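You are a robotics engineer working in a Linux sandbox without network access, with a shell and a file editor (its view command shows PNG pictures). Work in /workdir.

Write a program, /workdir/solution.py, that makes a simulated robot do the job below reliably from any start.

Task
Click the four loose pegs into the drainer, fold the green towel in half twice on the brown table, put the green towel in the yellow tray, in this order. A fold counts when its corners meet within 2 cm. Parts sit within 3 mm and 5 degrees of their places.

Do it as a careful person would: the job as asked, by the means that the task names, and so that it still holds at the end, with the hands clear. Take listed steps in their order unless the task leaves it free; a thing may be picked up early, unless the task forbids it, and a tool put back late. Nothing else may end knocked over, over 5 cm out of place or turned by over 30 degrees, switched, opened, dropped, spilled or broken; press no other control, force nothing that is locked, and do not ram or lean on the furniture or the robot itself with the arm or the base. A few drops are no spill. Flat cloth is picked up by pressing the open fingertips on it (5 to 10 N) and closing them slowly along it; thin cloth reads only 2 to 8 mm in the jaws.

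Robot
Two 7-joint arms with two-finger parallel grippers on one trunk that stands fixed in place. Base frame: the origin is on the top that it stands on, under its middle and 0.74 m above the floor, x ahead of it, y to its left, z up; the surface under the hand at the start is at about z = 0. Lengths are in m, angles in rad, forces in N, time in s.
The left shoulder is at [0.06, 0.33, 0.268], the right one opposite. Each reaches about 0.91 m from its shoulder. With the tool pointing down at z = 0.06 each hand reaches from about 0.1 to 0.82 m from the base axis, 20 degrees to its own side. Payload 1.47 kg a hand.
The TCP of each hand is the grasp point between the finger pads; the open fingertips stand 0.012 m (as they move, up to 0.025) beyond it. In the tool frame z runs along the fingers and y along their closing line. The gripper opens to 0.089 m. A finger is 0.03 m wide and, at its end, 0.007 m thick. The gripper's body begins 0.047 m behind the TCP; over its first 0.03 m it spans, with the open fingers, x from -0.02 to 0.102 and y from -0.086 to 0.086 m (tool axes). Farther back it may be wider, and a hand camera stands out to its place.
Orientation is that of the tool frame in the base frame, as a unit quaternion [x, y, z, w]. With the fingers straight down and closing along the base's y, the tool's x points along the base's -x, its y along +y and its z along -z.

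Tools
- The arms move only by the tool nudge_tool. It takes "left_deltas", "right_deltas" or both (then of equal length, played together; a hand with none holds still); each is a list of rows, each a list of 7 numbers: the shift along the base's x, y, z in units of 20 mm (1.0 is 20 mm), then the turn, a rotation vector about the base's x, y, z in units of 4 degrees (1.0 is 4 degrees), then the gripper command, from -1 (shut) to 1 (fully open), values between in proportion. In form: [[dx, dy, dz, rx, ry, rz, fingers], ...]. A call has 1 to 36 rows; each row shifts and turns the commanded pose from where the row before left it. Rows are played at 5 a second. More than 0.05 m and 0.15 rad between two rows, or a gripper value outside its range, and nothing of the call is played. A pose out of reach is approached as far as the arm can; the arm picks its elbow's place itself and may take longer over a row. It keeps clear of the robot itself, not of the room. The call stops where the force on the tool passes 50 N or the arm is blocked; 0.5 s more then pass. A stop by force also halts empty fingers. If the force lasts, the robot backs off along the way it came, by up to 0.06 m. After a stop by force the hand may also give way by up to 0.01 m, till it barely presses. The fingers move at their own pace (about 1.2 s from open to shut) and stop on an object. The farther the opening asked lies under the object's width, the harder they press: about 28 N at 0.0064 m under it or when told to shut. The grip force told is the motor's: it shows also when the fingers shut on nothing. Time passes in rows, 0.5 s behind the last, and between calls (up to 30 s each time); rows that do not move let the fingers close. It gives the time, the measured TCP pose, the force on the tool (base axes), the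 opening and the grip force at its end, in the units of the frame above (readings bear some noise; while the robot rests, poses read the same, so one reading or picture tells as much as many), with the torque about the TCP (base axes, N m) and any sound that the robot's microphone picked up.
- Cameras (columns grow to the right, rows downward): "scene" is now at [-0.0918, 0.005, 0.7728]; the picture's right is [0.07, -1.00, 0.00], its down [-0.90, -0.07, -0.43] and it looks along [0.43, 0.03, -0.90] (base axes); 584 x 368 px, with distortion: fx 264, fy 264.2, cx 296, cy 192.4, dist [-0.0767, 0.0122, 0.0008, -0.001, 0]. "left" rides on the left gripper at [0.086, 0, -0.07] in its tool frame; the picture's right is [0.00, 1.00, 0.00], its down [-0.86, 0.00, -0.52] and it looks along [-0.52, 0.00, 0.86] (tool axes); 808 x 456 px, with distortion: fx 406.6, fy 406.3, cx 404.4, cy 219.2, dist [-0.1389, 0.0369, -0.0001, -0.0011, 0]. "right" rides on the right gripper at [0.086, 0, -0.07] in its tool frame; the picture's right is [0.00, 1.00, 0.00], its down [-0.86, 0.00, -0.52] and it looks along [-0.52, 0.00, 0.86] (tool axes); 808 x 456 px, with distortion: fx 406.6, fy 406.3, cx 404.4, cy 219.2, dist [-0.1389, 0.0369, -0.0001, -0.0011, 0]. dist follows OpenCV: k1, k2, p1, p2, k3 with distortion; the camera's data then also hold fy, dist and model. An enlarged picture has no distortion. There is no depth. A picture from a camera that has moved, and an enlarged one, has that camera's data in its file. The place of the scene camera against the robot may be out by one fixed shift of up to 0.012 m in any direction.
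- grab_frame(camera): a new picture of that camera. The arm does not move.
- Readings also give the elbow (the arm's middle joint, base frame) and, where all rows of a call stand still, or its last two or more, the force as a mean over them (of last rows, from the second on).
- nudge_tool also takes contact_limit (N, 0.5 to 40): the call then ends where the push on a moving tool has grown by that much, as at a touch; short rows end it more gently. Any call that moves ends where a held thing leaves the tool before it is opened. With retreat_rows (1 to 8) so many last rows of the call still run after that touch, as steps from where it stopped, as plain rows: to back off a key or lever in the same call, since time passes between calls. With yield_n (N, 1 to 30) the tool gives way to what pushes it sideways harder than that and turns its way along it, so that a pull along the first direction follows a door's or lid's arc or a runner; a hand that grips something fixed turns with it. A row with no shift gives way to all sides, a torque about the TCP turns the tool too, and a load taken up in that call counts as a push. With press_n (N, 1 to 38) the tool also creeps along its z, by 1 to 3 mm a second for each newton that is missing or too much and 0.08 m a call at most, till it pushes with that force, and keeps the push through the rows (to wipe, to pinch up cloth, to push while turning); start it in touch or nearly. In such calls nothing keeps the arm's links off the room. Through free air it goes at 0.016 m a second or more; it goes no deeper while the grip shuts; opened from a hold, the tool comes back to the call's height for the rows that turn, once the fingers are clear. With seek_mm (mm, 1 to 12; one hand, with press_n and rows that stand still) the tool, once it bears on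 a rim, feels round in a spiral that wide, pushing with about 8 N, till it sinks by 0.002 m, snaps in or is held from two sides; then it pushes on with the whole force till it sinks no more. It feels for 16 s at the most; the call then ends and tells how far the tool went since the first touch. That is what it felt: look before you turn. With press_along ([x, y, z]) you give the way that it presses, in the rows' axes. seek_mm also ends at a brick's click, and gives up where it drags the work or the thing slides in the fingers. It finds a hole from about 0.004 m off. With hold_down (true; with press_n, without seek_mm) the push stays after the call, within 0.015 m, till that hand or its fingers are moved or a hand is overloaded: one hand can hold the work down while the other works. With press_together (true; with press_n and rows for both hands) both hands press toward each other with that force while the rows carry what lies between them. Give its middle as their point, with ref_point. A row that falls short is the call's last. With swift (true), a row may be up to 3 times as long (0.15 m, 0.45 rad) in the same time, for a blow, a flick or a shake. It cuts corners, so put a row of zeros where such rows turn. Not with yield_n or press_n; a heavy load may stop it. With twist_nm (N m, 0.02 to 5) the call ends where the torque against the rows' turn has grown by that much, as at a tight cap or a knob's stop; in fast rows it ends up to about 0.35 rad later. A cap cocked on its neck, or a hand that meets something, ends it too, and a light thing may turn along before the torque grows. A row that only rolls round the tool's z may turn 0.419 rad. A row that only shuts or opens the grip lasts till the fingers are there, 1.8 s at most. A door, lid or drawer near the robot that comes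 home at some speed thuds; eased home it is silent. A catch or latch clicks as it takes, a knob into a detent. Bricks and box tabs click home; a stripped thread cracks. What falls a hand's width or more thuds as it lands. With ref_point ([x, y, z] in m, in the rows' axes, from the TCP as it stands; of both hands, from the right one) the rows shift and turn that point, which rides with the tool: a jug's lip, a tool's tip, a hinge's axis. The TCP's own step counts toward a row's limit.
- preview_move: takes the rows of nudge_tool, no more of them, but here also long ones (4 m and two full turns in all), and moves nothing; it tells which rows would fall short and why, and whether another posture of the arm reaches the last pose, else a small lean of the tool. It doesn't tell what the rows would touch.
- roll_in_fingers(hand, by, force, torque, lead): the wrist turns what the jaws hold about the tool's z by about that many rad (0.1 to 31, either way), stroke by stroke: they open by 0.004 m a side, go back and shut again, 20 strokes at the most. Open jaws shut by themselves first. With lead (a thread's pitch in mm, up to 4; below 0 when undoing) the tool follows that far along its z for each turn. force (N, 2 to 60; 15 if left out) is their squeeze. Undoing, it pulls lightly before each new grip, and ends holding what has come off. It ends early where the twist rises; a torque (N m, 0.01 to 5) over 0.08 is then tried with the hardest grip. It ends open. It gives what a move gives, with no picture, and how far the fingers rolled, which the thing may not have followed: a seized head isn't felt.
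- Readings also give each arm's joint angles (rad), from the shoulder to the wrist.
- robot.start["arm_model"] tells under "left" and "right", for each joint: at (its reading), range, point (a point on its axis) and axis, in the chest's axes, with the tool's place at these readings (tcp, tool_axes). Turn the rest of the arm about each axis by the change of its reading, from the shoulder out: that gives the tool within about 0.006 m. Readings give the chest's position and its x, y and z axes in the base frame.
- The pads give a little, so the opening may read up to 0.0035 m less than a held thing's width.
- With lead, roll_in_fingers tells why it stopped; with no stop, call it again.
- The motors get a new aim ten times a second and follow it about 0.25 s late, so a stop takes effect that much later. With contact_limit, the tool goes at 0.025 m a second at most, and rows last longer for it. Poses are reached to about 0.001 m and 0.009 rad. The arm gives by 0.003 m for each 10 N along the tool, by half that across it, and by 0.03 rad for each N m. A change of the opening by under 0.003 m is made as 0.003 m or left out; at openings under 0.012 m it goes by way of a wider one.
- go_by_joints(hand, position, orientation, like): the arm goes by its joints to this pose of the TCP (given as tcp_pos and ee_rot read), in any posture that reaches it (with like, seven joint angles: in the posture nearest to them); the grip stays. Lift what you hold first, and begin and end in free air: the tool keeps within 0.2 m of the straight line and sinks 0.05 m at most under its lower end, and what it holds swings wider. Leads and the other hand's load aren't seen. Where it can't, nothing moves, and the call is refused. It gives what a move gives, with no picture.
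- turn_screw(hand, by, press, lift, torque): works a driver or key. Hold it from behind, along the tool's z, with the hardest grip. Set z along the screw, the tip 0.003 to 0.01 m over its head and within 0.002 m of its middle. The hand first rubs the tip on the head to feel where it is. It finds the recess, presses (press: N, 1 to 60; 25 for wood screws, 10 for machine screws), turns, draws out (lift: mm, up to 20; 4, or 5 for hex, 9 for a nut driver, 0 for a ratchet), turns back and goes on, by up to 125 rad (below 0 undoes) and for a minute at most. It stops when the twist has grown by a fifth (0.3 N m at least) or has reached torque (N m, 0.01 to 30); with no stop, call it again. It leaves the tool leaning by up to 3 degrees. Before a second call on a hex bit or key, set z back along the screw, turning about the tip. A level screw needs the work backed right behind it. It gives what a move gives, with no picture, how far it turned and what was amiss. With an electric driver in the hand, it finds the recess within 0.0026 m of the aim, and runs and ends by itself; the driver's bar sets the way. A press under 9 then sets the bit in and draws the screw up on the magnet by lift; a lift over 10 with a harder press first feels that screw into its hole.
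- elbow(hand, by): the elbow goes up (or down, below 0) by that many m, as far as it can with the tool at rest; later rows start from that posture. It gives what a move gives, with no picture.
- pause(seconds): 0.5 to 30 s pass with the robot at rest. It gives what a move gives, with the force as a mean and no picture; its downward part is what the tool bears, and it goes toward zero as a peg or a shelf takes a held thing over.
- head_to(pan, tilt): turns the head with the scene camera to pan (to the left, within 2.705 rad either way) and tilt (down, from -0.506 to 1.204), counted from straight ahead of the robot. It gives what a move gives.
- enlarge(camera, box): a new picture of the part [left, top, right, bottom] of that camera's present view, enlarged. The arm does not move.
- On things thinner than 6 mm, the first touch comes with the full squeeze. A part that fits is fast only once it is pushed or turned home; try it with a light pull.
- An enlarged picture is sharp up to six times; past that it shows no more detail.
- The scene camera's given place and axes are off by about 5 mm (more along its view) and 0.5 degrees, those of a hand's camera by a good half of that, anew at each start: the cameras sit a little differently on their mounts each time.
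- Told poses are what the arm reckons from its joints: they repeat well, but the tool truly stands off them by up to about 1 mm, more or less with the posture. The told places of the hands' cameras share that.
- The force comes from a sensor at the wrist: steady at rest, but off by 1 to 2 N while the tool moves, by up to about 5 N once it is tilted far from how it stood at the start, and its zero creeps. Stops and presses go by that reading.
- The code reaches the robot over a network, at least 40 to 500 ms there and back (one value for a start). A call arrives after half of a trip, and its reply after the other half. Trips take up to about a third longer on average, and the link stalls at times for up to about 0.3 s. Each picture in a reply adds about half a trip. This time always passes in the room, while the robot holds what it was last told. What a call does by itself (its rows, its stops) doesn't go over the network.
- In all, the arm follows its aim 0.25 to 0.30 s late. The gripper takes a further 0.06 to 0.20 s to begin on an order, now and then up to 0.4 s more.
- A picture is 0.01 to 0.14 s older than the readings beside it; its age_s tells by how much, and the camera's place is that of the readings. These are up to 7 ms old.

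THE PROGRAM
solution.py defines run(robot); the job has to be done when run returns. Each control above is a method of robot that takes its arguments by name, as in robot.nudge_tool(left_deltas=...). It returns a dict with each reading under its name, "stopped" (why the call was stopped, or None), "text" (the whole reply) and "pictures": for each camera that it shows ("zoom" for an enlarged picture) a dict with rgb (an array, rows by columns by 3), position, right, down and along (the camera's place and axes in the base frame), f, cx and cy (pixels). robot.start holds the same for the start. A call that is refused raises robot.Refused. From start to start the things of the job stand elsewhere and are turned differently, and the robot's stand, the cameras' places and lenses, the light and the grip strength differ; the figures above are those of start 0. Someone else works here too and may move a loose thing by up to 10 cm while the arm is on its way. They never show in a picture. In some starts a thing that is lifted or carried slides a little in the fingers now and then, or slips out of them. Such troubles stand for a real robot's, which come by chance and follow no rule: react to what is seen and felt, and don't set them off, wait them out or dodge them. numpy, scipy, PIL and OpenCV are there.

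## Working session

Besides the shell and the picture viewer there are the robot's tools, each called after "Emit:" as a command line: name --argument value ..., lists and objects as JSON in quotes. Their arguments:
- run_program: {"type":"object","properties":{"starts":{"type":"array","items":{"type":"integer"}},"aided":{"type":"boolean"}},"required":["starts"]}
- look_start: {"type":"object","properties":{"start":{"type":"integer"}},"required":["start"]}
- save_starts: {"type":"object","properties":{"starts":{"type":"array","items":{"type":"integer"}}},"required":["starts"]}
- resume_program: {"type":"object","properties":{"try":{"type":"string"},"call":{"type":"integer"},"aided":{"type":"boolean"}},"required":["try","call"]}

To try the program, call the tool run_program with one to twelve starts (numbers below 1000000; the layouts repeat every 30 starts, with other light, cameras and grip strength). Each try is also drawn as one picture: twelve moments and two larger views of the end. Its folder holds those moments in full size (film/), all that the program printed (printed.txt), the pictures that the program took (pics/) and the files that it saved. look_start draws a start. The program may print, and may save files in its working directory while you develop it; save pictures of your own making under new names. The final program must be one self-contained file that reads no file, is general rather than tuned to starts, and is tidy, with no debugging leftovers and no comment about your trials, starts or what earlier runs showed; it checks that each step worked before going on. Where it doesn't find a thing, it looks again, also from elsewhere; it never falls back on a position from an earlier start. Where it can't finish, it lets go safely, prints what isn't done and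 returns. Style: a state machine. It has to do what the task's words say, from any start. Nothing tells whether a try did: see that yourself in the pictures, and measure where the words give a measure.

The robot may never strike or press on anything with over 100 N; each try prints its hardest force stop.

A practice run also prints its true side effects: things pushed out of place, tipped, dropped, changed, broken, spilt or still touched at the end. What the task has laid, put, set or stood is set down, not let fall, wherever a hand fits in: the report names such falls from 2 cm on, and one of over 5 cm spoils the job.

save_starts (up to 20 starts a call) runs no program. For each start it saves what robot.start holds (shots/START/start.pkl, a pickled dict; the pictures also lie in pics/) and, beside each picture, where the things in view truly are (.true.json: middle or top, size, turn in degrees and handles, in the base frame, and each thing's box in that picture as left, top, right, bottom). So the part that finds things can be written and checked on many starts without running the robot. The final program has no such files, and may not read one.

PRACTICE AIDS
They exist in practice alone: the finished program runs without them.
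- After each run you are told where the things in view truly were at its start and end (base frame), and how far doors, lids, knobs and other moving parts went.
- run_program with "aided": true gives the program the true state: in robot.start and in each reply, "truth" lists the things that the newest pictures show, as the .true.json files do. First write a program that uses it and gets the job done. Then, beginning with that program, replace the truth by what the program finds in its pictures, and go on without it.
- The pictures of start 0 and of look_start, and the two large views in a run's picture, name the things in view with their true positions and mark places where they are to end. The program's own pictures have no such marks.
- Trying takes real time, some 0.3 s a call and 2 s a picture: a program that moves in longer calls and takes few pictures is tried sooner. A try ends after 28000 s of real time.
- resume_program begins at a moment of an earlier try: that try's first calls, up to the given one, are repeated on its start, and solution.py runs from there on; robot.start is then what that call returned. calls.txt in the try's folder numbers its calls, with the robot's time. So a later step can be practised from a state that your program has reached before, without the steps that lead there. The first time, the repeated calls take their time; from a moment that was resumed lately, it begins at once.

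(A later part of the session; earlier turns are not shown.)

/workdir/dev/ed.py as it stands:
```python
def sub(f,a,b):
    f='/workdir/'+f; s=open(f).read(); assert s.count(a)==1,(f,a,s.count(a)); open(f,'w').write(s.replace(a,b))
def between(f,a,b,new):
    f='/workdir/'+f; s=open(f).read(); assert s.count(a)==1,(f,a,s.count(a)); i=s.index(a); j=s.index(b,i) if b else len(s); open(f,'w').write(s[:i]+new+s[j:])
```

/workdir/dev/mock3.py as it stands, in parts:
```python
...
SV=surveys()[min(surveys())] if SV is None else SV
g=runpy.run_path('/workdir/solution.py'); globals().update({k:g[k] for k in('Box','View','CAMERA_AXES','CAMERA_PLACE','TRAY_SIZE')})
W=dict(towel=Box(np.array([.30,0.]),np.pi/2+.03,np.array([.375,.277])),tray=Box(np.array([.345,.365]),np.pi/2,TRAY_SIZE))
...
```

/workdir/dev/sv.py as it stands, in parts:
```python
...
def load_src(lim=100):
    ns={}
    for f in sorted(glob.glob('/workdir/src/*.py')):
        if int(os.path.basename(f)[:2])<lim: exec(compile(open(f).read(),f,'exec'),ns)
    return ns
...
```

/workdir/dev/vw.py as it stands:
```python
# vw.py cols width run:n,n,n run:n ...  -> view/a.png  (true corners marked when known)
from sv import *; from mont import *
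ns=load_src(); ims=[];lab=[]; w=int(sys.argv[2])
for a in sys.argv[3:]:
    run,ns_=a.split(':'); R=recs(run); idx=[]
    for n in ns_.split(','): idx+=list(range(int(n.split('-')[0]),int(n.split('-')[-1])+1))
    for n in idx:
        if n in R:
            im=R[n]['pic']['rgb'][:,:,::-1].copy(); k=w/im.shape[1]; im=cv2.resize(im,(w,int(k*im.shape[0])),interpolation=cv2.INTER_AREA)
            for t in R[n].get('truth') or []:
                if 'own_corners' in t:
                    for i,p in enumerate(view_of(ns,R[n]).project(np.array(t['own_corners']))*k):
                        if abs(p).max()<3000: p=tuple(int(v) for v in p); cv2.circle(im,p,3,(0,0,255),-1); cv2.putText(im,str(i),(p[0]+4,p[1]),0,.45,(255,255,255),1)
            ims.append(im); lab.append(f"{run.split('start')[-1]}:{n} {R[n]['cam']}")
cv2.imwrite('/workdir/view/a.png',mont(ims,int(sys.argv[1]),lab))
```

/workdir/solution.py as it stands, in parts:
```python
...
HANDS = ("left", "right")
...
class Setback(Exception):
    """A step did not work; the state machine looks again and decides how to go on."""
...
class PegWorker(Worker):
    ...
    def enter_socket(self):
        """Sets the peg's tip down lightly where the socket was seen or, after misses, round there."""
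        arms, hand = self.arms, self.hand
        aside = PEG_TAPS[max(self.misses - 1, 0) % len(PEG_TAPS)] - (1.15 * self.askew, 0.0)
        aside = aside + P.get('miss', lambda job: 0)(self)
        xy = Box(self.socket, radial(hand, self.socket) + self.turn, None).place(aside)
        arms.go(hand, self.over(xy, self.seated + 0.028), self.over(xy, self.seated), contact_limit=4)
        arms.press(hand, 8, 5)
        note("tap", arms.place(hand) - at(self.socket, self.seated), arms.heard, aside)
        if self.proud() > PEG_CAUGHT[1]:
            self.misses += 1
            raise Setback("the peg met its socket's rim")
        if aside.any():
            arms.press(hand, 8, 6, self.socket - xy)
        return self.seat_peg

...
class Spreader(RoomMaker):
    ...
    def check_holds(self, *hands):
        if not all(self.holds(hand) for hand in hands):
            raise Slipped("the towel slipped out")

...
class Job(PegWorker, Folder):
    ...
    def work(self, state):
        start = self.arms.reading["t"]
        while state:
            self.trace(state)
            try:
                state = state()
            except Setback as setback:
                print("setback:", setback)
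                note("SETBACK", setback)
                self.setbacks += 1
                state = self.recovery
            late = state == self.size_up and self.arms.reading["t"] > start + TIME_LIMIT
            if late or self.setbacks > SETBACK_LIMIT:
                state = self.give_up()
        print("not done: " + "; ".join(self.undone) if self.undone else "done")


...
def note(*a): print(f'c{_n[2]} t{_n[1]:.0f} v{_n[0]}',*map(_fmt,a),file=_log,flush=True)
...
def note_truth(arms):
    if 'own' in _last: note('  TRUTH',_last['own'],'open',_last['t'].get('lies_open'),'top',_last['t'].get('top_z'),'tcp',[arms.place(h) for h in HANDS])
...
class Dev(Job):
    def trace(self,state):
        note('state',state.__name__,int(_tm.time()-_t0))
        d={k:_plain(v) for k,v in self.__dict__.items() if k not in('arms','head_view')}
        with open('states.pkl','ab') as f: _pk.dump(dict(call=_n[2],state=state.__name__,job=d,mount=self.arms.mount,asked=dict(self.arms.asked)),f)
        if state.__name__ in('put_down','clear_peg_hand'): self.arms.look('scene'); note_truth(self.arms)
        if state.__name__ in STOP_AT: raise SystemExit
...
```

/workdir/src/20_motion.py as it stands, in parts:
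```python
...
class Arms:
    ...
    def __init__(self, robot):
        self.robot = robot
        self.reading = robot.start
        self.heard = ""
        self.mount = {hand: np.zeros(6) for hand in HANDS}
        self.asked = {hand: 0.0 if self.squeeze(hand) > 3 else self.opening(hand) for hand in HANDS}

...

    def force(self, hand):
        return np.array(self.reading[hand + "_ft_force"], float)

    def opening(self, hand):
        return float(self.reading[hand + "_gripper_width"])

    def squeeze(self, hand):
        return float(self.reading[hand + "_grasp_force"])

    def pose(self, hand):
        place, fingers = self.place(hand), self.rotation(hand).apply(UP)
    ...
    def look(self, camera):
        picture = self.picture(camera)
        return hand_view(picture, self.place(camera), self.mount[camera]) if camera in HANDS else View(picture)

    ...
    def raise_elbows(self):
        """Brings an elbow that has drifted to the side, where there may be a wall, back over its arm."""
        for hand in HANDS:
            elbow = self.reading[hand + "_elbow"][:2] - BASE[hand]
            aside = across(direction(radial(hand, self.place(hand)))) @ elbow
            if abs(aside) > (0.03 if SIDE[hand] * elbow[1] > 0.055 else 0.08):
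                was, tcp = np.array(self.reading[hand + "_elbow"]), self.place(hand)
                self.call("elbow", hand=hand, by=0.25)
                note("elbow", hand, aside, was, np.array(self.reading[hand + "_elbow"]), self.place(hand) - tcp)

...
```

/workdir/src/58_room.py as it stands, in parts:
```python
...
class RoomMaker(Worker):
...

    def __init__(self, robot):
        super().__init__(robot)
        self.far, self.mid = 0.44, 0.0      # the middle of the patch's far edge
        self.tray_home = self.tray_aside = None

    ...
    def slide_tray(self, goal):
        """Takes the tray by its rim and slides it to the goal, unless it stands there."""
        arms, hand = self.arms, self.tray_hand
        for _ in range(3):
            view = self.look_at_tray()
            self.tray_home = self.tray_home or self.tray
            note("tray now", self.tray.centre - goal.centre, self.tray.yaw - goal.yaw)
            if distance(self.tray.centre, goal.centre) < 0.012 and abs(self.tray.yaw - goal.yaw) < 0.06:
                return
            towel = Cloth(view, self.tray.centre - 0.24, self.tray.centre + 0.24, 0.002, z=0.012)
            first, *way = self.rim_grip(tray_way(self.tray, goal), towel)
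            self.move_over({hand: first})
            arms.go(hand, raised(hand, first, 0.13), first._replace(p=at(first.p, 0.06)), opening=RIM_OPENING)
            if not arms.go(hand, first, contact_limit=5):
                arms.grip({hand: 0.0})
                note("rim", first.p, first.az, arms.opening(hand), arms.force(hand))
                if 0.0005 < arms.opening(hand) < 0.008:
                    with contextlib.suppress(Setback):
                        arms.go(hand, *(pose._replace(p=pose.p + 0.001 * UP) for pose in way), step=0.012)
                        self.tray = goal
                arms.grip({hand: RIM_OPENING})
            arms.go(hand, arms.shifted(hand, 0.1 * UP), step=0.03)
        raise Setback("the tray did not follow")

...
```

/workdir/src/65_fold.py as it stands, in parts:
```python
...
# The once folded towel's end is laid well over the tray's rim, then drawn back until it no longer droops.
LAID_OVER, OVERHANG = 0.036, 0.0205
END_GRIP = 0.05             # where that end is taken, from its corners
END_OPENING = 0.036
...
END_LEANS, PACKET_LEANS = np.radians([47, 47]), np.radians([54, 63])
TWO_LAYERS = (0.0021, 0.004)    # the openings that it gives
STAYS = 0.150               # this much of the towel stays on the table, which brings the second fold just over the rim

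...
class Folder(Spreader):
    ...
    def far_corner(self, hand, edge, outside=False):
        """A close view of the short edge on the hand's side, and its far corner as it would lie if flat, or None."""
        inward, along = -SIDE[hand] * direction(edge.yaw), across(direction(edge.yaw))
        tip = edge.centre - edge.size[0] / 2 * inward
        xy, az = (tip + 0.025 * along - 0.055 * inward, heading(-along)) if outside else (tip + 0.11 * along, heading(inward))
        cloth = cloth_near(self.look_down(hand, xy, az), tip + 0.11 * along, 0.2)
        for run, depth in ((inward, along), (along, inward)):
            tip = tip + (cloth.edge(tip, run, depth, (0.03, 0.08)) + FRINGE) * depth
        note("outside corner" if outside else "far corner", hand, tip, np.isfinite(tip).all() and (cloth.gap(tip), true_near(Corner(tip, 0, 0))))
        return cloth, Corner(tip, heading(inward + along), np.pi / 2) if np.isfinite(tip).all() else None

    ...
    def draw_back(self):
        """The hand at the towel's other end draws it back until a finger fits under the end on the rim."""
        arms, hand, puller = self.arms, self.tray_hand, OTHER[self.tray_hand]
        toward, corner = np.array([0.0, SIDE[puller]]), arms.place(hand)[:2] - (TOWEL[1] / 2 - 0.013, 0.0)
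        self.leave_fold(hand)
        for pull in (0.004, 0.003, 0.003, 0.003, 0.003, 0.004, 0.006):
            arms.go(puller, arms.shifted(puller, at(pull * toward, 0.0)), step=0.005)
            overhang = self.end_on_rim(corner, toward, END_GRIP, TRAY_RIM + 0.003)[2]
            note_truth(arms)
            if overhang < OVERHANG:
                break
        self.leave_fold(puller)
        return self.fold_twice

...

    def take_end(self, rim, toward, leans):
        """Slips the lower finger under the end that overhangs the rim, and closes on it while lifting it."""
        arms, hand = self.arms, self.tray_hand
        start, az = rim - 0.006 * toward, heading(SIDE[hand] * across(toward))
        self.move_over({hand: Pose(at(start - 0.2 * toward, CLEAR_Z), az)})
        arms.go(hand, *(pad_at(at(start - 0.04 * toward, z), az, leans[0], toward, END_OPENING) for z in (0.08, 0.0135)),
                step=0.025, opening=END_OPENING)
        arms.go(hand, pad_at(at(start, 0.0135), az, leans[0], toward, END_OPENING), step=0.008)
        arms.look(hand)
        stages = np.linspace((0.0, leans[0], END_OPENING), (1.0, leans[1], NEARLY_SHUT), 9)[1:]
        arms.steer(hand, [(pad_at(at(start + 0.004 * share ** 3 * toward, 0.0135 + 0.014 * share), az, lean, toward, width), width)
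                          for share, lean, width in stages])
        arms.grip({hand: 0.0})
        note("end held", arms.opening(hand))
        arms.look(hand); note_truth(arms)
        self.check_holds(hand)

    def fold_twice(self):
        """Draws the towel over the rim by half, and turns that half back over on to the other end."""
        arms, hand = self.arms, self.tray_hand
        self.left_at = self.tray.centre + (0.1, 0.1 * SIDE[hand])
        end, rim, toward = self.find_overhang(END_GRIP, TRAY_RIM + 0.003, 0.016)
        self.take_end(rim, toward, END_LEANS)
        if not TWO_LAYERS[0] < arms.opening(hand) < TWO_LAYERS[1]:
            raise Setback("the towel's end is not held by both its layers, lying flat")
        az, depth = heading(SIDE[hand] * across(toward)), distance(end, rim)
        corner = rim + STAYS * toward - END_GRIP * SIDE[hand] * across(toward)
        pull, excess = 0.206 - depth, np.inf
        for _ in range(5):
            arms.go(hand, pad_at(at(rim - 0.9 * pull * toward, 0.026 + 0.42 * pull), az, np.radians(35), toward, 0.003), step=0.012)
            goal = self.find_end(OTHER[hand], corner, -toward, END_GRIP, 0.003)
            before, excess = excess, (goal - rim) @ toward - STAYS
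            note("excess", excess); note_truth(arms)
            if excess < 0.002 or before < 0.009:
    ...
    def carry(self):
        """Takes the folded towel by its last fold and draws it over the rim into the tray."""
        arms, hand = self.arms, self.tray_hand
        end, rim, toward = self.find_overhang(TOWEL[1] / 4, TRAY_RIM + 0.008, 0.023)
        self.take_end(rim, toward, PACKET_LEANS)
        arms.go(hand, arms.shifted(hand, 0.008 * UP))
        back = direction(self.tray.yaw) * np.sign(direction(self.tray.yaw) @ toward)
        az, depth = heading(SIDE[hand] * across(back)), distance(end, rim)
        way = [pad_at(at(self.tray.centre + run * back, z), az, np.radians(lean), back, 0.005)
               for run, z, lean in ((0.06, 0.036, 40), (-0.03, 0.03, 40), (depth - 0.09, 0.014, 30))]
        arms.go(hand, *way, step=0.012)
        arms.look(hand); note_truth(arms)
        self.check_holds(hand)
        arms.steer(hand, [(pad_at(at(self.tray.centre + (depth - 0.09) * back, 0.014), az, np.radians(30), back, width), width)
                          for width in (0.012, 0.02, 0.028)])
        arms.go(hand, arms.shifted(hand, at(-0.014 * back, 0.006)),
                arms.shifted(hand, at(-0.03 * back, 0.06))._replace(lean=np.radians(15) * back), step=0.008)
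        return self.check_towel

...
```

View /workdir/view/a.png

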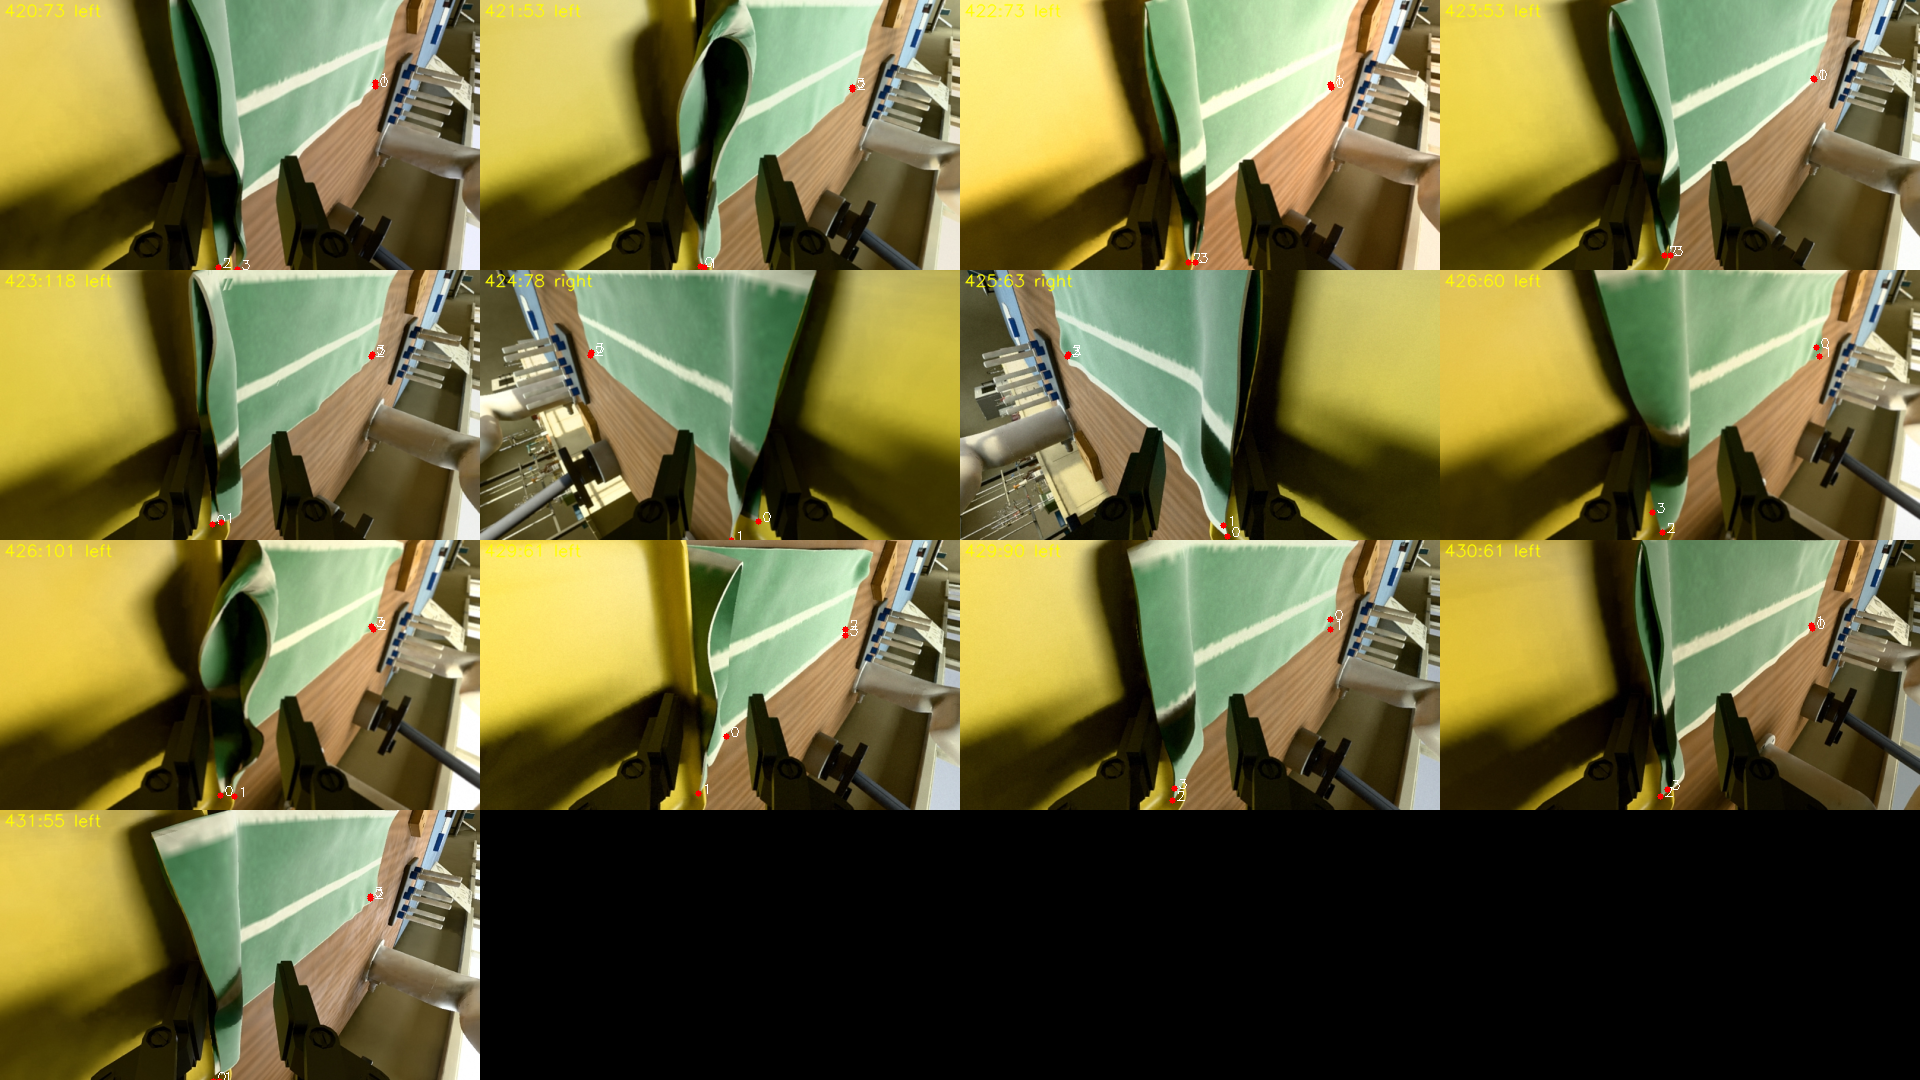

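```bash
cd /workdir && cat > dev/rej.py <<'EOF'
import sys,glob,re,numpy as np
for r in sys.argv[1:]:
  for f in sorted(glob.glob(f'/workdir/runs/{r}_start*/log.txt')):
    L=open(f).read().split('\n'); cur=None
    for i,l in enumerate(L):
        p=l.split()
        if len(p)<4: continue
        if p[3]=='edge': cur=[]; v=p[2]; T=next((np.array(eval(x.split()[4])) for x in L[i::-1] if 'TRUTH' in x),None)
        if cur is not None and p[3]=='outside': cur.append(f"{p[5][0]} out{float(p[7][1:])*1000:.0f}" if p[7]!='False' else 'outNone')
        if cur is not None and p[3]=='far': cur.append(f"gap{float(p[7][1:])*1000:.0f}" if p[7]!='False' else 'None')
        if cur is not None and p[3]=='end' and 'stripe' in l: cur.append(f"str{float(p[7])*1000:.0f} d{float(p[9])*1000:.0f} in{float(p[11])*1000:.0f} |")
        if cur and p[3]=='state':
            print(f.split('/')[-2][9:],v,'OK ' if p[4]=='fold_once' else 'REJ',' '.join(cur),'z',None if T is None else (T[np.argsort(-T[:,0]),2]*1000).astype(int)); cur=None
EOF
python dev/rej.py 072 073
```

```text
363 v51 REJ l out2 gap3 str128 d218 in-6 | r out11 gap16 gap13 str130 d222 in1 | z [ 1  1 10 20]
363 v72 OK  l out0 gap0 str130 d224 in-1 | r out0 gap0 str132 d224 in-2 | z [ 1  1  8 13]
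364 v46 OK  l out0 gap1 str138 d220 in-6 | r out0 gap0 str140 d224 in-0 | z [1 2 2 3]
364 v80 OK  l out0 gap1 str139 d222 in-5 | r out0 gap0 str140 d222 in-1 | z [1 1 3 3]
396 v45 OK  l out0 gap1 str142 d224 in-1 | r out0 gap0 str142 d222 in-3 | z [ 6  1  6 10]
403 v57 REJ l out0 gap0 str142 d226 in-1 | r out0 gap0 strnan d198 in25 | z [ 1  1  3 10]
403 v67 OK  l out5 gap0 str132 d224 in-3 | r out0 gap0 str132 d224 in-2 | z [11  4  4  3]
405 v44 OK  l out0 gap0 str142 d226 in1 | r out0 gap4 str140 d220 in-7 | z [ 2  1 12  3]
406 v43 OK  l out0 gap0 str138 d222 in-3 | r out0 gap0 str139 d222 in-1 | z [10  1  3 15]
407 v49 OK  l out0 gap1 str131 d224 in-4 | r out0 gap0 str131 d224 in1 | z [1 1 3 4]
407 v78 REJ l out0 gap0 str140 d218 in1 | r out0 gap0 str140 d224 in1 | z [ 1  1 24  3]
407 v86 REJ l out2 gap1 str136 d214 in2 | r out2 gap2 str134 d210 in3 | z [ 1  1  3 17]
407 v96 OK  l out0 gap0 str131 d224 in-5 | r out0 gap0 str131 d222 in-0 | z [9 1 3 3]
412 v76 REJ l out2 gap0 str130 d214 in1 | r out3 gap3 str132 d204 in-4 | z [ 8  1  2 10]
412 v86 OK  l out0 gap0 str138 d220 in-4 | r out0 gap0 str140 d224 in-3 | z [ 1  7 11  3]
416 v57 REJ l out0 gap0 strnan d188 in-0 | r out0 gap0 str140 d216 in-3 | z [ 2  1 10  5]
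416 v67 OK  l out0 gap0 str132 d224 in-3 | r out0 gap0 str132 d224 in-1 | z [7 7 4 5]
420 v62 OK  l out0 gap1 str132 d222 in2 | r out2 gap2 str130 d220 in-4 | z [1 1 8 8]
421 v41 OK  l out0 gap0 str142 d216 in0 | r out0 gap0 str140 d224 in-2 | z [ 1  1 12  3]
422 v62 OK  l out0 gap2 str131 d222 in1 | r out6 gap0 str130 d222 in-4 | z [9 1 3 3]
423 v43 OK  l out5 gap1 str130 d222 in-1 | r out0 gap0 str131 d222 in-2 | z [1 1 6 3]
423 v108 OK  l out0 gap0 str138 d218 in-3 | r out0 gap0 str141 d222 in-2 | z [ 5  1 17  7]
424 v46 REJ l out2 gap0 strnan d190 in-3 | r out0 gap0 str140 d212 in-1 | z [8 6 4 1]
424 v56 REJ l out0 gap1 str132 d222 in-0 | r out0 gap0 str132 d210 in1 | z [1 1 9 3]
424 v66 OK  l out0 gap0 str140 d222 in-3 | r out0 gap0 str140 d224 in-3 | z [ 5 13  4  5]
425 v51 OK  l out0 gap0 str130 d222 in-1 | r out0 gap2 str128 d220 in-8 | z [ 1  4  4 17]
426 v48 OK  l out0 gap0 str140 d224 in-3 | r out0 gap0 str141 d224 in-1 | z [1 5 4 4]
426 v79 REJ l out10 gap1 str132 d254 in-3 | r out1 gap0 str132 d218 in0 | z [11  8  6  1]
426 v89 OK  l out0 gap0 str140 d214 in-0 | r out0 gap0 str142 d226 in-4 | z [1 1 6 8]
427 v70 REJ l out0 gap0 str134 d218 in-0 | r out5 gap8 gap6 str142 d210 in-17 | z [3 3 3 3]
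428 v72 REJ l out1 gap0 strnan d190 in3 | r out0 gap0 str142 d200 in-1 | z [ 1  7 15  1]
428 v82 REJ l out11 gap8 str131 d222 in-5 | r out1 gap1 str134 d216 in2 | z [13  3  4 11]
428 v93 REJ l out0 gap0 str141 d218 in-2 | r out0 gap0 str142 d226 in-1 | z [ 1  3 16 10]
428 v100 REJ l out0 gap0 str125 d202 in-4 | r out0 gap0 str142 d224 in1 | z [ 1  3 17 10]
429 v39 REJ l out13 gap7 str139 d222 in-5 | r out0 gap1 str140 d222 in-4 | z [ 1  1  5 13]
429 v49 OK  l out0 gap0 str132 d222 in-1 | r out0 gap0 str133 d226 in1 | z [ 1 11  3  4]
429 v78 OK  l out0 gap0 str141 d222 in-3 | r out3 gap2 str139 d220 in-1 | z [1 2 3 3]
430 v48 OK  l out0 gap0 str132 d224 in1 | r out0 gap0 str132 d224 in-2 | z [ 1  6  6 15]
431 v44 OK  l out0 gap0 str138 d216 in-3 | r out6 gap0 str140 d224 in-1 | z [17  1  4 10]
```

```bash
cd /workdir/dev && python vw.py 4 480 073_start424:46,56,66 073_start428:72,93,100 072_start403:57 072_start416:57 072_start412:76 072_start407:86 073_start427:70 073_start426:79; cd ..; for s in 424 428; do grep -E "stretch| edge " runs/073_start$s/log.txt | cut -c1-150; done
```

```text
c129 t166 v27 edge ([0.2591,-0.1555] 1.695 [0.1135,0.0665]) 0.02418 {left:inf right:inf}
c167 t240 v32 stretch 0.3604 (0.004 0.0104) {left:True right:True} {left:inf right:inf}
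c178 t260 v35 edge ([0.3174,-0.1991] 1.427 [0.377,0.1182]) 0.03854 {left:inf right:inf}
c205 t315 v38 stretch 0.2647 (0.0036 0.0032) {left:True right:True} {left:inf right:inf}
c216 t336 v41 edge ([0.4304,-0.1415] 1.764 [0.3737,0.1742]) 0.07466 {left:inf right:inf}
c236 t369 v43 stretch 0.3535 (0.0024 0.0024) {left:True right:True} {left:0 right:0}
c247 t388 v46 edge ([0.4331,-0.1862] 1.633 [0.3797,0.3141]) 0.07866 {left:0 right:0}
c287 t450 v53 stretch 0.3403 (0.0024 0.0024) {left:True right:True} {left:0 right:0.001018}
c298 t471 v56 edge ([0.4531,-0.2076] 1.5 [0.3802,0.3173]) 0.08219 {left:0 right:0.001018}
c338 t530 v63 stretch 0.3503 (0.0024 0.0024) {left:True right:True} {left:0.001146 right:0.0005696}
c349 t549 v66 edge ([0.452,-0.2037] 1.536 [0.3797,0.3092]) 0.08594 {left:0.001146 right:0.0005696}
c126 t163 v27 edge ([0.3125,-0.2624] 1.159 [0.1816,0.1129]) 0.01956 {left:inf right:inf}
c158 t239 v31 stretch 0.3552 (0.0025 0.0036) {left:True right:False} {left:inf right:inf}
c173 t264 v35 edge ([0.3068,-0.1069] 1.752 [0.4455,0.0625]) 0.04773 {left:inf right:inf}
c207 t322 v41 edge ([0.365,0.0187] 1.711 [0.307,0.0969]) 0.02917 {left:0.0005452 right:inf}
c233 t374 v44 stretch 0.3919 (0.0031 0.0025) {left:True right:True} {left:inf right:0}
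c252 t407 v47 stretch 0.3512 (0.0025 0.0025) {left:True right:True} {left:0.001461 right:0}
c263 t426 v50 edge ([0.3139,-0.1242] 1.438 [0.3813,0.115]) 0.04202 {left:0.001461 right:0}
c289 t491 v53 stretch 0.3739 (0.0031 0.0028) {left:True right:True} {left:inf right:inf}
c316 t538 v57 stretch 0.3287 (0.0031 0.0025) {left:True right:True} {left:inf right:0.02036}
c327 t558 v60 edge ([0.3453,-0.0778] 1.966 [0.3847,0.2893]) 0.05474 {left:inf right:0.02036}
c343 t586 v63 edge ([0.3447,-0.0755] 1.959 [0.3889,0.2528]) 0.05386 {left:inf right:0.02036}
c368 t636 v66 stretch 0.408 (0.0025 0.0025) {left:True right:True} {left:0.002179 right:0.0006925}
c387 t670 v69 stretch 0.3455 (0.0025 0.0025) {left:True right:True} {left:0 right:0.0006925}
c399 t690 v72 edge ([0.4183,-0.091] 1.667 [0.3922,0.3858]) 0.07702 {left:0 right:0.0006925}
c439 t752 v79 stretch 0.353 (0.0025 0.0025) {left:True right:True} {left:0 right:0.00265}
c450 t771 v82 edge ([0.4307,-0.1185] 1.558 [0.3808,0.327]) 0.08634 {left:0 right:0.00265}
c499 t846 v90 stretch 0.3516 (0.0025 0.0025) {left:True right:True} {left:0.001117 right:0.003704}
c510 t864 v93 edge ([0.4281,-0.1082] 1.581 [0.3817,0.3795]) 0.08707 {left:0.001117 right:0.003704}
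c542 t908 v100 edge ([0.4233,-0.1035] 1.632 [0.3828,0.3772]) 0.08319 {left:0.001117 right:0.003704}
c582 t964 v107 stretch 0.3514 (0.0025 0.0025) {left:True right:True} {left:0 right:0.003297}
```

View /workdir/view/a.png

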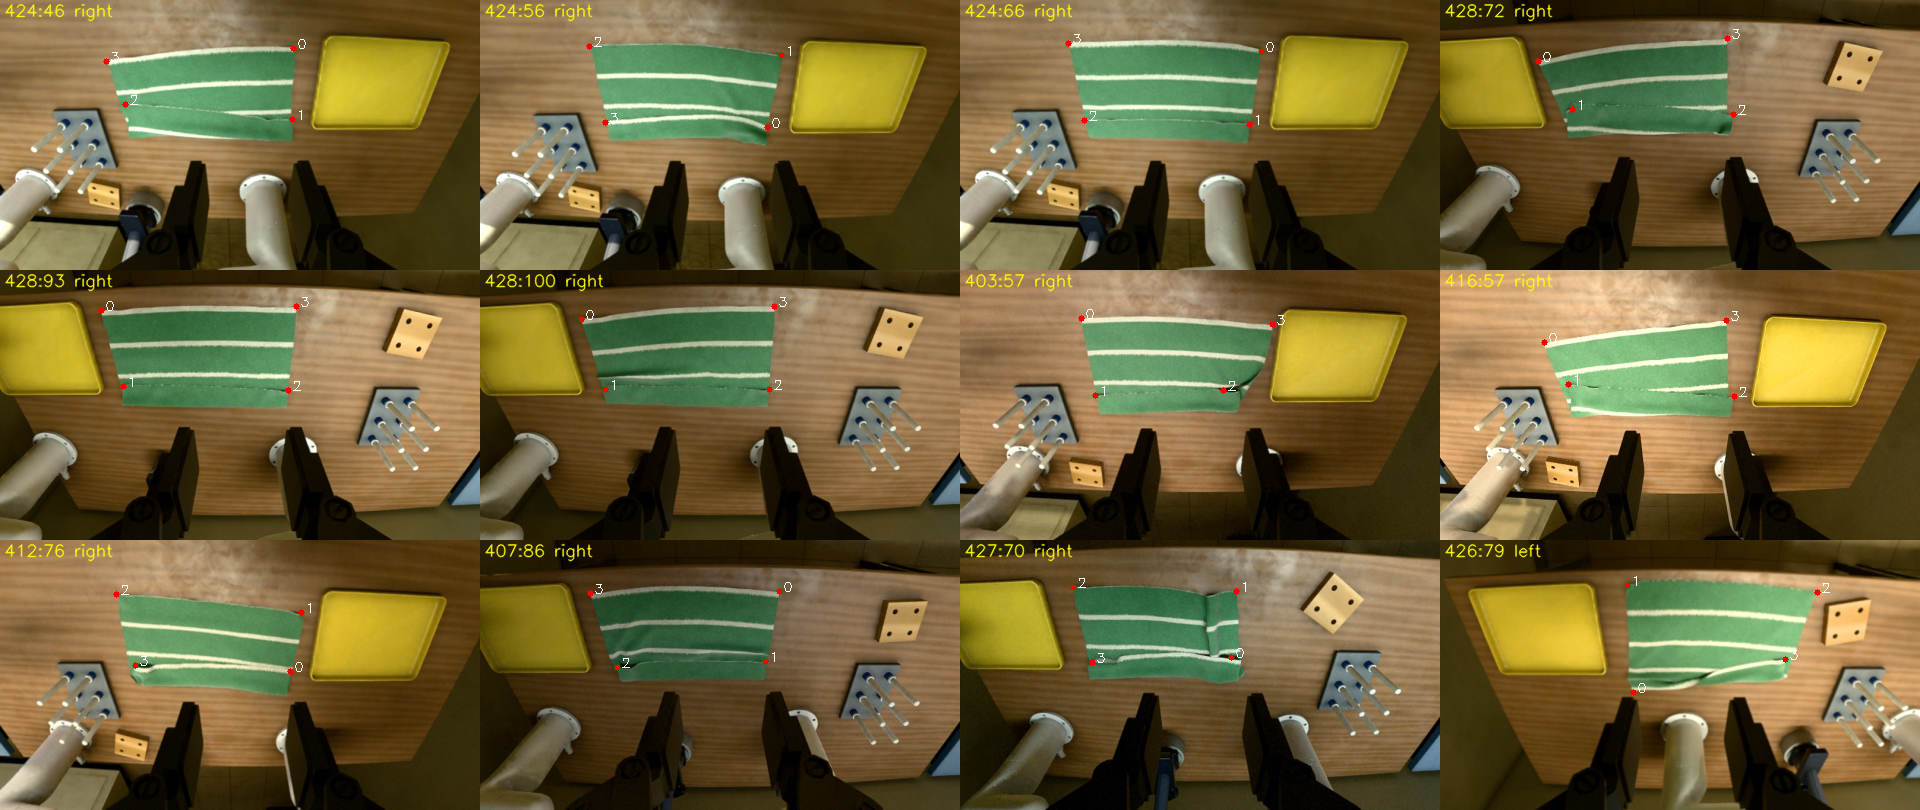

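```bash
cd /workdir && grep -l Traceback runs/0[6-7]*_start*/log.txt; for r in 069_start367 071_start396 072_start398 072_start417; do echo == $r; grep -E "state|SETBACK|held" runs/$r/log.txt | grep -v elbow | cut -c1-150 | awk '/left the tool|slipped/{c++} {print} c==1{exit}' | tail -7; done; grep -l "left the tool" runs/0*_start*/log.txt | wc -l;  grep -H "SETBACK.*left the tool" runs/0[6-7]*_start*/log.txt | cut -c1-110
```

```text
== 069_start367
c251 t263 v97 SETBACK no peg was found
c251 t263 v97 state clear_peg_hand 401
c253 t267 v98 state survey 405
c262 t273 v103 SETBACK no peg was found
c262 t273 v103 state clear_peg_hand 418
c264 t278 v104 state survey 423
c273 t284 v109 SETBACK no peg was found
== 071_start396
c405 t418 v71 SETBACK the peg did not click
c405 t418 v71 state clear_peg_hand 469
c408 t422 v72 state press_peg 472
c418 t432 v73 SETBACK the peg did not click
c418 t432 v73 state clear_peg_hand 484
c421 t435 v74 state press_peg 488
c431 t445 v75 SETBACK the peg did not click
== 072_start398
c87 t100 v22 socket [0.2308,-0.5846] 0.4901 held 0.09075 askew 0 0
c87 t100 v22 state enter_socket 156
c89 t104 v22 state seat_peg 165
c91 t108 v22 state leave_peg 174
c93 t110 v22 state fetch_peg 178
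c103 t122 v24 state aim_peg 198
c105 t124 v24 stopped stopped in row 6 (right hand): the held thing left the tool; the commanded pose is now the measured one
== 072_start417
c87 t122 v22 socket [0.231,-0.1339] 0.4832 held 0.092 askew 0 0
c87 t122 v22 state enter_socket 185
c89 t127 v22 state seat_peg 195
c91 t131 v22 state leave_peg 205
c93 t134 v22 state fetch_peg 209
c103 t147 v24 state aim_peg 229
c105 t150 v24 stopped stopped in row 6 (left hand): the held thing left the tool; the commanded pose is now the measured one
53
runs/063_start217/log.txt:c252 t384 v46 SETBACK stopped in row 1 (left hand): the held thing left the tool; th
runs/063_start228/log.txt:c382 t626 v78 SETBACK stopped in row 25 (right hand): the held thing left the tool; 
runs/072_start398/log.txt:c105 t124 v24 SETBACK stopped in row 6 (right hand): the held thing left the tool; t
runs/072_start417/log.txt:c105 t150 v24 SETBACK stopped in row 6 (left hand): the held thing left the tool; th
```

```bash
cd /workdir && for r in 069_start367 071_start396; do echo == $r; grep -v elbow runs/$r/log.txt | cut -c1-170 | awk '{print} /no peg was found/{exit}' | grep -E "SETBACK|state (fetch|aim|leave|survey)|tap|stopped|socket" | head -42 | cut -c1-130; done; sed -n 100,108p runs/072_start398/calls.txt | cut -c1-200
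```

```text
== 069_start367
c3 t8 v0 state survey 5
c10 t11 v5 state count_sockets 16
c16 t18 v7 state fetch_peg 24
c26 t30 v9 state aim_peg 38
c32 t35 v11 socket [0.2253,-0.4834] 0.4784 held 0.0915 0
c32 t35 v11 state enter_socket 44
c34 t38 v11 tap [0.0015,-0.0016,0.0145] 
c37 t43 v11 tap [0.0039,-0.0037,0.0141] 
c40 t47 v11 tap [-0.001,0.0013,0.0008] 
c48 t56 v12 SETBACK the peg does not stand in its socket
c51 t58 v13 state survey 71
c60 t66 v18 state fetch_peg 86
c70 t80 v20 state aim_peg 98
c76 t84 v22 socket [0.2256,-0.4837] 0.4839 held 0.09225 0
c76 t84 v22 state enter_socket 108
c78 t88 v22 tap [0.0003,-0.0003,0.006] 
c82 t94 v22 state fetch_peg 123
c92 t106 v24 state aim_peg 141
c98 t111 v26 socket [0.2255,-0.4254] 0.4237 held 0.092 0
c98 t111 v26 state enter_socket 148
c100 t115 v26 tap [0.0014,-0.0012,0.0054] 
c104 t121 v26 state fetch_peg 164
c114 t133 v28 state aim_peg 178
c120 t137 v30 socket [0.2813,-0.4832] 0.4547 held 0.092 0
c120 t137 v30 state enter_socket 185
c122 t141 v30 tap [0.001,-0.0006,0.0058] 
c126 t147 v30 state fetch_peg 199
c129 t150 v31 SETBACK the block is no longer where it was
c132 t154 v32 state survey 206
c141 t159 v37 SETBACK no peg was found
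== 071_start396
c3 t8 v0 state survey 6
c10 t11 v5 state count_sockets 16
c16 t19 v7 state fetch_peg 25
c26 t30 v9 state aim_peg 38
c32 t34 v11 socket [0.1749,-0.1342] 0.5025 held 0.0935 askew 0 0
c32 t34 v11 state enter_socket 45
c34 t38 v11 tap [0.0018,-0.0037,0.0148]  [-0.004,-0.004]
c34 t38 v11 SETBACK the peg met its socket's rim
c36 t40 v12 state aim_peg 51
c42 t44 v14 socket [0.1745,-0.1342] 0.4887 held 0.0935 askew -0.00025 0
c42 t44 v14 state enter_socket 57
c44 t48 v14 tap [0.0005,0.0014,0.0181]  [0.0003,0.]
c44 t48 v14 SETBACK the peg met its socket's rim
c46 t50 v15 state aim_peg 63
c52 t53 v17 socket [0.1747,-0.1342] 0.4824 held 0.0935 askew -0.0005 0
c52 t53 v17 state enter_socket 70
c54 t57 v17 tap [0.0025,0.0046,0.0223]  [0.0036,0.]
c54 t57 v17 SETBACK the peg met its socket's rim
c56 t59 v18 state aim_peg 76
c62 t62 v20 socket [0.1747,-0.1343] 0.4837 held 0.0935 askew -0.0025 0
c62 t62 v20 state enter_socket 82
c64 t66 v20 tap [0.0002,-0.0002,0.0089]  [-0.0001,0.]
c80 t86 v21 SETBACK the peg did not click
c93 t99 v23 SETBACK the peg did not click
c106 t113 v25 SETBACK the peg did not click
c119 t126 v27 SETBACK the peg did not click
c132 t139 v29 SETBACK the peg did not click
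c145 t153 v31 SETBACK the peg did not click
c158 t166 v33 SETBACK the peg did not click
c171 t179 v35 SETBACK the peg did not click
c184 t192 v37 SETBACK the peg did not click
c197 t206 v39 SETBACK the peg did not click
c210 t219 v41 SETBACK the peg did not click
c223 t232 v43 SETBACK the peg did not click
c236 t245 v45 SETBACK the peg did not click
c249 t259 v47 SETBACK the peg did not click
c262 t272 v49 SETBACK the peg did not click
c275 t285 v51 SETBACK the peg did not click
c288 t299 v53 SETBACK the peg did not click
c301 t312 v55 SETBACK the peg did not click
c314 t325 v57 SETBACK the peg did not click
c327 t339 v59 SETBACK the peg did not click
100 117.9 s nudge_tool
101 119.3 s nudge_tool
102 120.5 s nudge_tool
103 121.9 s nudge_tool
104 122.0 s preview_move
105 123.6 s nudge_tool
106 123.6 s grab_frame
107 125.1 s nudge_tool
108 126.4 s nudge_tool
```

```bash
cd /workdir && cp -r src src_old_2240 && cat > /tmp/e2.py <<'EOF'
import sys; sys.path.insert(0,'/workdir/dev')
from ed import *
f='src/65_fold.py'
sub(f,"LAID_OVER, OVERHANG = 0.036, 0.0205","LAID_OVER, OVERHANG = 0.036, 0.0168")
sub(f,"for pull in (0.004, 0.003, 0.003, 0.003, 0.003, 0.004, 0.006):","for pull in PULLS:")
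sub(f,"END_GRIP = 0.05 ","PULLS = (0.004, 0.003, 0.003, 0.003, 0.003, 0.003, 0.004, 0.006)\nEND_GRIP = 0.05 ")
sub(f,"TWO_LAYERS = (0.0021, 0.004)    # the openings that it gives\n","TWO_LAYERS, FOUR_LAYERS = (0.0021, 0.004), (0.0037, 0.02)   # the openings that these ends give\n")
sub(f,"def take_end(self, rim, toward, leans):","def take_end(self, rim, toward, leans, layers):")
sub(f,'''        arms.look(hand); note_truth(arms)
        self.check_holds(hand)

    def fold_twice''','''        arms.look(hand); note_truth(arms)
        if not layers[0] < arms.opening(hand) < layers[1]:
            raise Setback("the towel's end is not held by all its layers, lying flat")

    def fold_twice''')
sub(f,'''        self.take_end(rim, toward, END_LEANS)
        if not TWO_LAYERS[0] < arms.opening(hand) < TWO_LAYERS[1]:
            raise Setback("the towel's end is not held by both its layers, lying flat")
''','''        self.take_end(rim, toward, END_LEANS, TWO_LAYERS)
''')
sub(f,"self.take_end(rim, toward, PACKET_LEANS)","self.take_end(rim, toward, PACKET_LEANS, FOUR_LAYERS)")
f='src/20_motion.py'
sub(f,"self.asked = {hand: 0.0 if self.squeeze(hand) > 3 else self.opening(hand) for hand in HANDS}","self.asked = {hand: self.opening(hand) for hand in HANDS}")
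sub(f,'''    def squeeze(self, hand):
        return float(self.reading[hand + "_grasp_force"])

''','')
sub(f,'''    def force(self, hand):
        return np.array(self.reading[hand + "_ft_force"], float)

''','')
sub('src/58_room.py',", arms.opening(hand), arms.force(hand))",", arms.opening(hand))")
EOF
python /tmp/e2.py && cat > dev/final.py <<'EOF'
# final.py [out]: src/*.py without the development lines
import glob,re,sys,ast
text='\n\n'.join(open(f).read().rstrip('\n')+'\n' for f in sorted(glob.glob('/workdir/src/*.py')))
keep=[]
for l in text.split('\n'):
    l=re.sub(r'; note_truth\((self\.)?arms\)$','',l); s=l.strip()
    if s.startswith(('note(','note_truth(','felt ','was, tcp','self.trace(','aside = aside + P.get')) or re.fullmatch(r'arms\.look\([^()]*\)',s) or s.endswith('#D'): continue
    keep.append(l)
text='\n'.join(keep); out=sys.argv[1] if len(sys.argv)>1 else '/workdir/solution.py'
open(out,'w').write(text); tree=ast.parse(text)
for i,l in enumerate(keep,1):
    if len(l)>120: print('long',i,len(l),l.strip()[:70])
names=[n.id for n in ast.walk(tree) if isinstance(n,ast.Name) and isinstance(n.ctx,ast.Load)]+[n.attr for n in ast.walk(tree) if isinstance(n,ast.Attribute) and isinstance(n.ctx,ast.Load)]
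for n in ast.walk(tree):
    d=n.name if isinstance(n,(ast.FunctionDef,ast.ClassDef)) else n.id if isinstance(n,ast.Name) and isinstance(n.ctx,ast.Store) else n.attr if isinstance(n,ast.Attribute) and isinstance(n.ctx,ast.Store) else None
    if d and d not in names and d not in('run','_','__init__'): print('unused',n.lineno,d)
    if isinstance(n,ast.FunctionDef):
        loads={x.id for x in ast.walk(n) if isinstance(x,ast.Name) and isinstance(x.ctx,ast.Load)}
        for x in [x.id for x in ast.walk(n) if isinstance(x,ast.Name) and isinstance(x.ctx,ast.Store)]+[a.arg for a in n.args.args]:
            if x not in loads and x not in('_','self'): print('unused local',n.name,x)
print(len(keep),'lines', [w for w in('note','truth','true_near','P.get','trace') if re.search(r'\b'+re.escape(w)+r'\b',text)])
EOF
python dev/final.py /tmp/final.py; python -m pyflakes /tmp/final.py 2>&1 | head
```

```text
long 438 122 self.play({hand: [[*((b.p - a.p) / ROW_SHIFT), *((s * r.inv()).as_rotv
long 454 123 reply = self.call("preview_move", **{hand + "_deltas": np.array(part).
long 922 123 PEG_CAUGHT = (0.0035, 0.01)     # how far above its seat a light push 
long 923 124 PEG_TAPS = 0.003 * np.array([(0, 0), (1, 0), (-1, 0), (0, 1), (0, -1),
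long 1028 126 hidden = np.any((sights @ others.T > 0) & (sights @ others.T < 0.085) 
long 1183 123 tray = turned_like(Box(np.array([self.far - 0.092, mid + side * TRAY_A
long 1273 128 return Box(xy, az, None).place([(0.0, 0.0), (0.0, 0.035), (0.0, -0.035
long 1322 122 cloth = Cloth(self.arms.look(hand), middle - (0.3, 0.36), (min(middle[
long 1396 123 for az in sorted(square.inward + np.array([-0.5, 0.5]) * np.pi, key=la
long 1417 126 near = [c for c in cloth.corners() if distance(c.tip, corner.tip) < 0.
long 1427 125 if opening == ASTRIDE and ridge and CORNER_GAP < cloth.missing(ridge) 
long 1442 121 """The free corner, within the picker's reach, that a long edge lying 
long 1480 129 choices.append((merit - 0.15 * corner.angle + 3 * SIDE[hand] * self.mi
long 1537 124 ends = sorted((SIDE[holder] * corner.tip[1] + 0.02 * corner.angle - 0.
long 1549 123 self.together(self.abreast(-0.03, span, hang + 0.07), self.abreast(SPR
long 1634 126 xy, az = (tip + 0.025 * along - 0.055 * inward, heading(-along)) if ou
long 1692 125 way = [{hand: easy(hand, place + SIDE[hand] * half + (hand == self.tra
long 1695 124 way = [{hand: pose._replace(p=pose.p - at(TIPS * pose.lean, 0.0)) for 
long 1732 122 """The place on an end of the folded towel, at height z, that lies tha
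long 1771 121 arms.go(hand, *(pad_at(at(start - 0.04 * toward, z), az, leans[0], tow
long 1775 131 arms.steer(hand, [(pad_at(at(start + 0.004 * share ** 3 * toward, 0.01
long 1791 132 arms.go(hand, pad_at(at(rim - 0.9 * pull * toward, 0.026 + 0.42 * pull
long 1810 124 arms.go(hand, arms.shifted(hand, at(0.03 * toward, 0.003)), arms.shift
long 1825 127 arms.steer(hand, [(pad_at(at(self.tray.centre + (depth - 0.09) * back,
long 1870 122 self.undone = ["the pegs are not all clicked into the drainer", "the t
unused 112 on_level
1926 lines []
python3.13: No module named pyflakes
```

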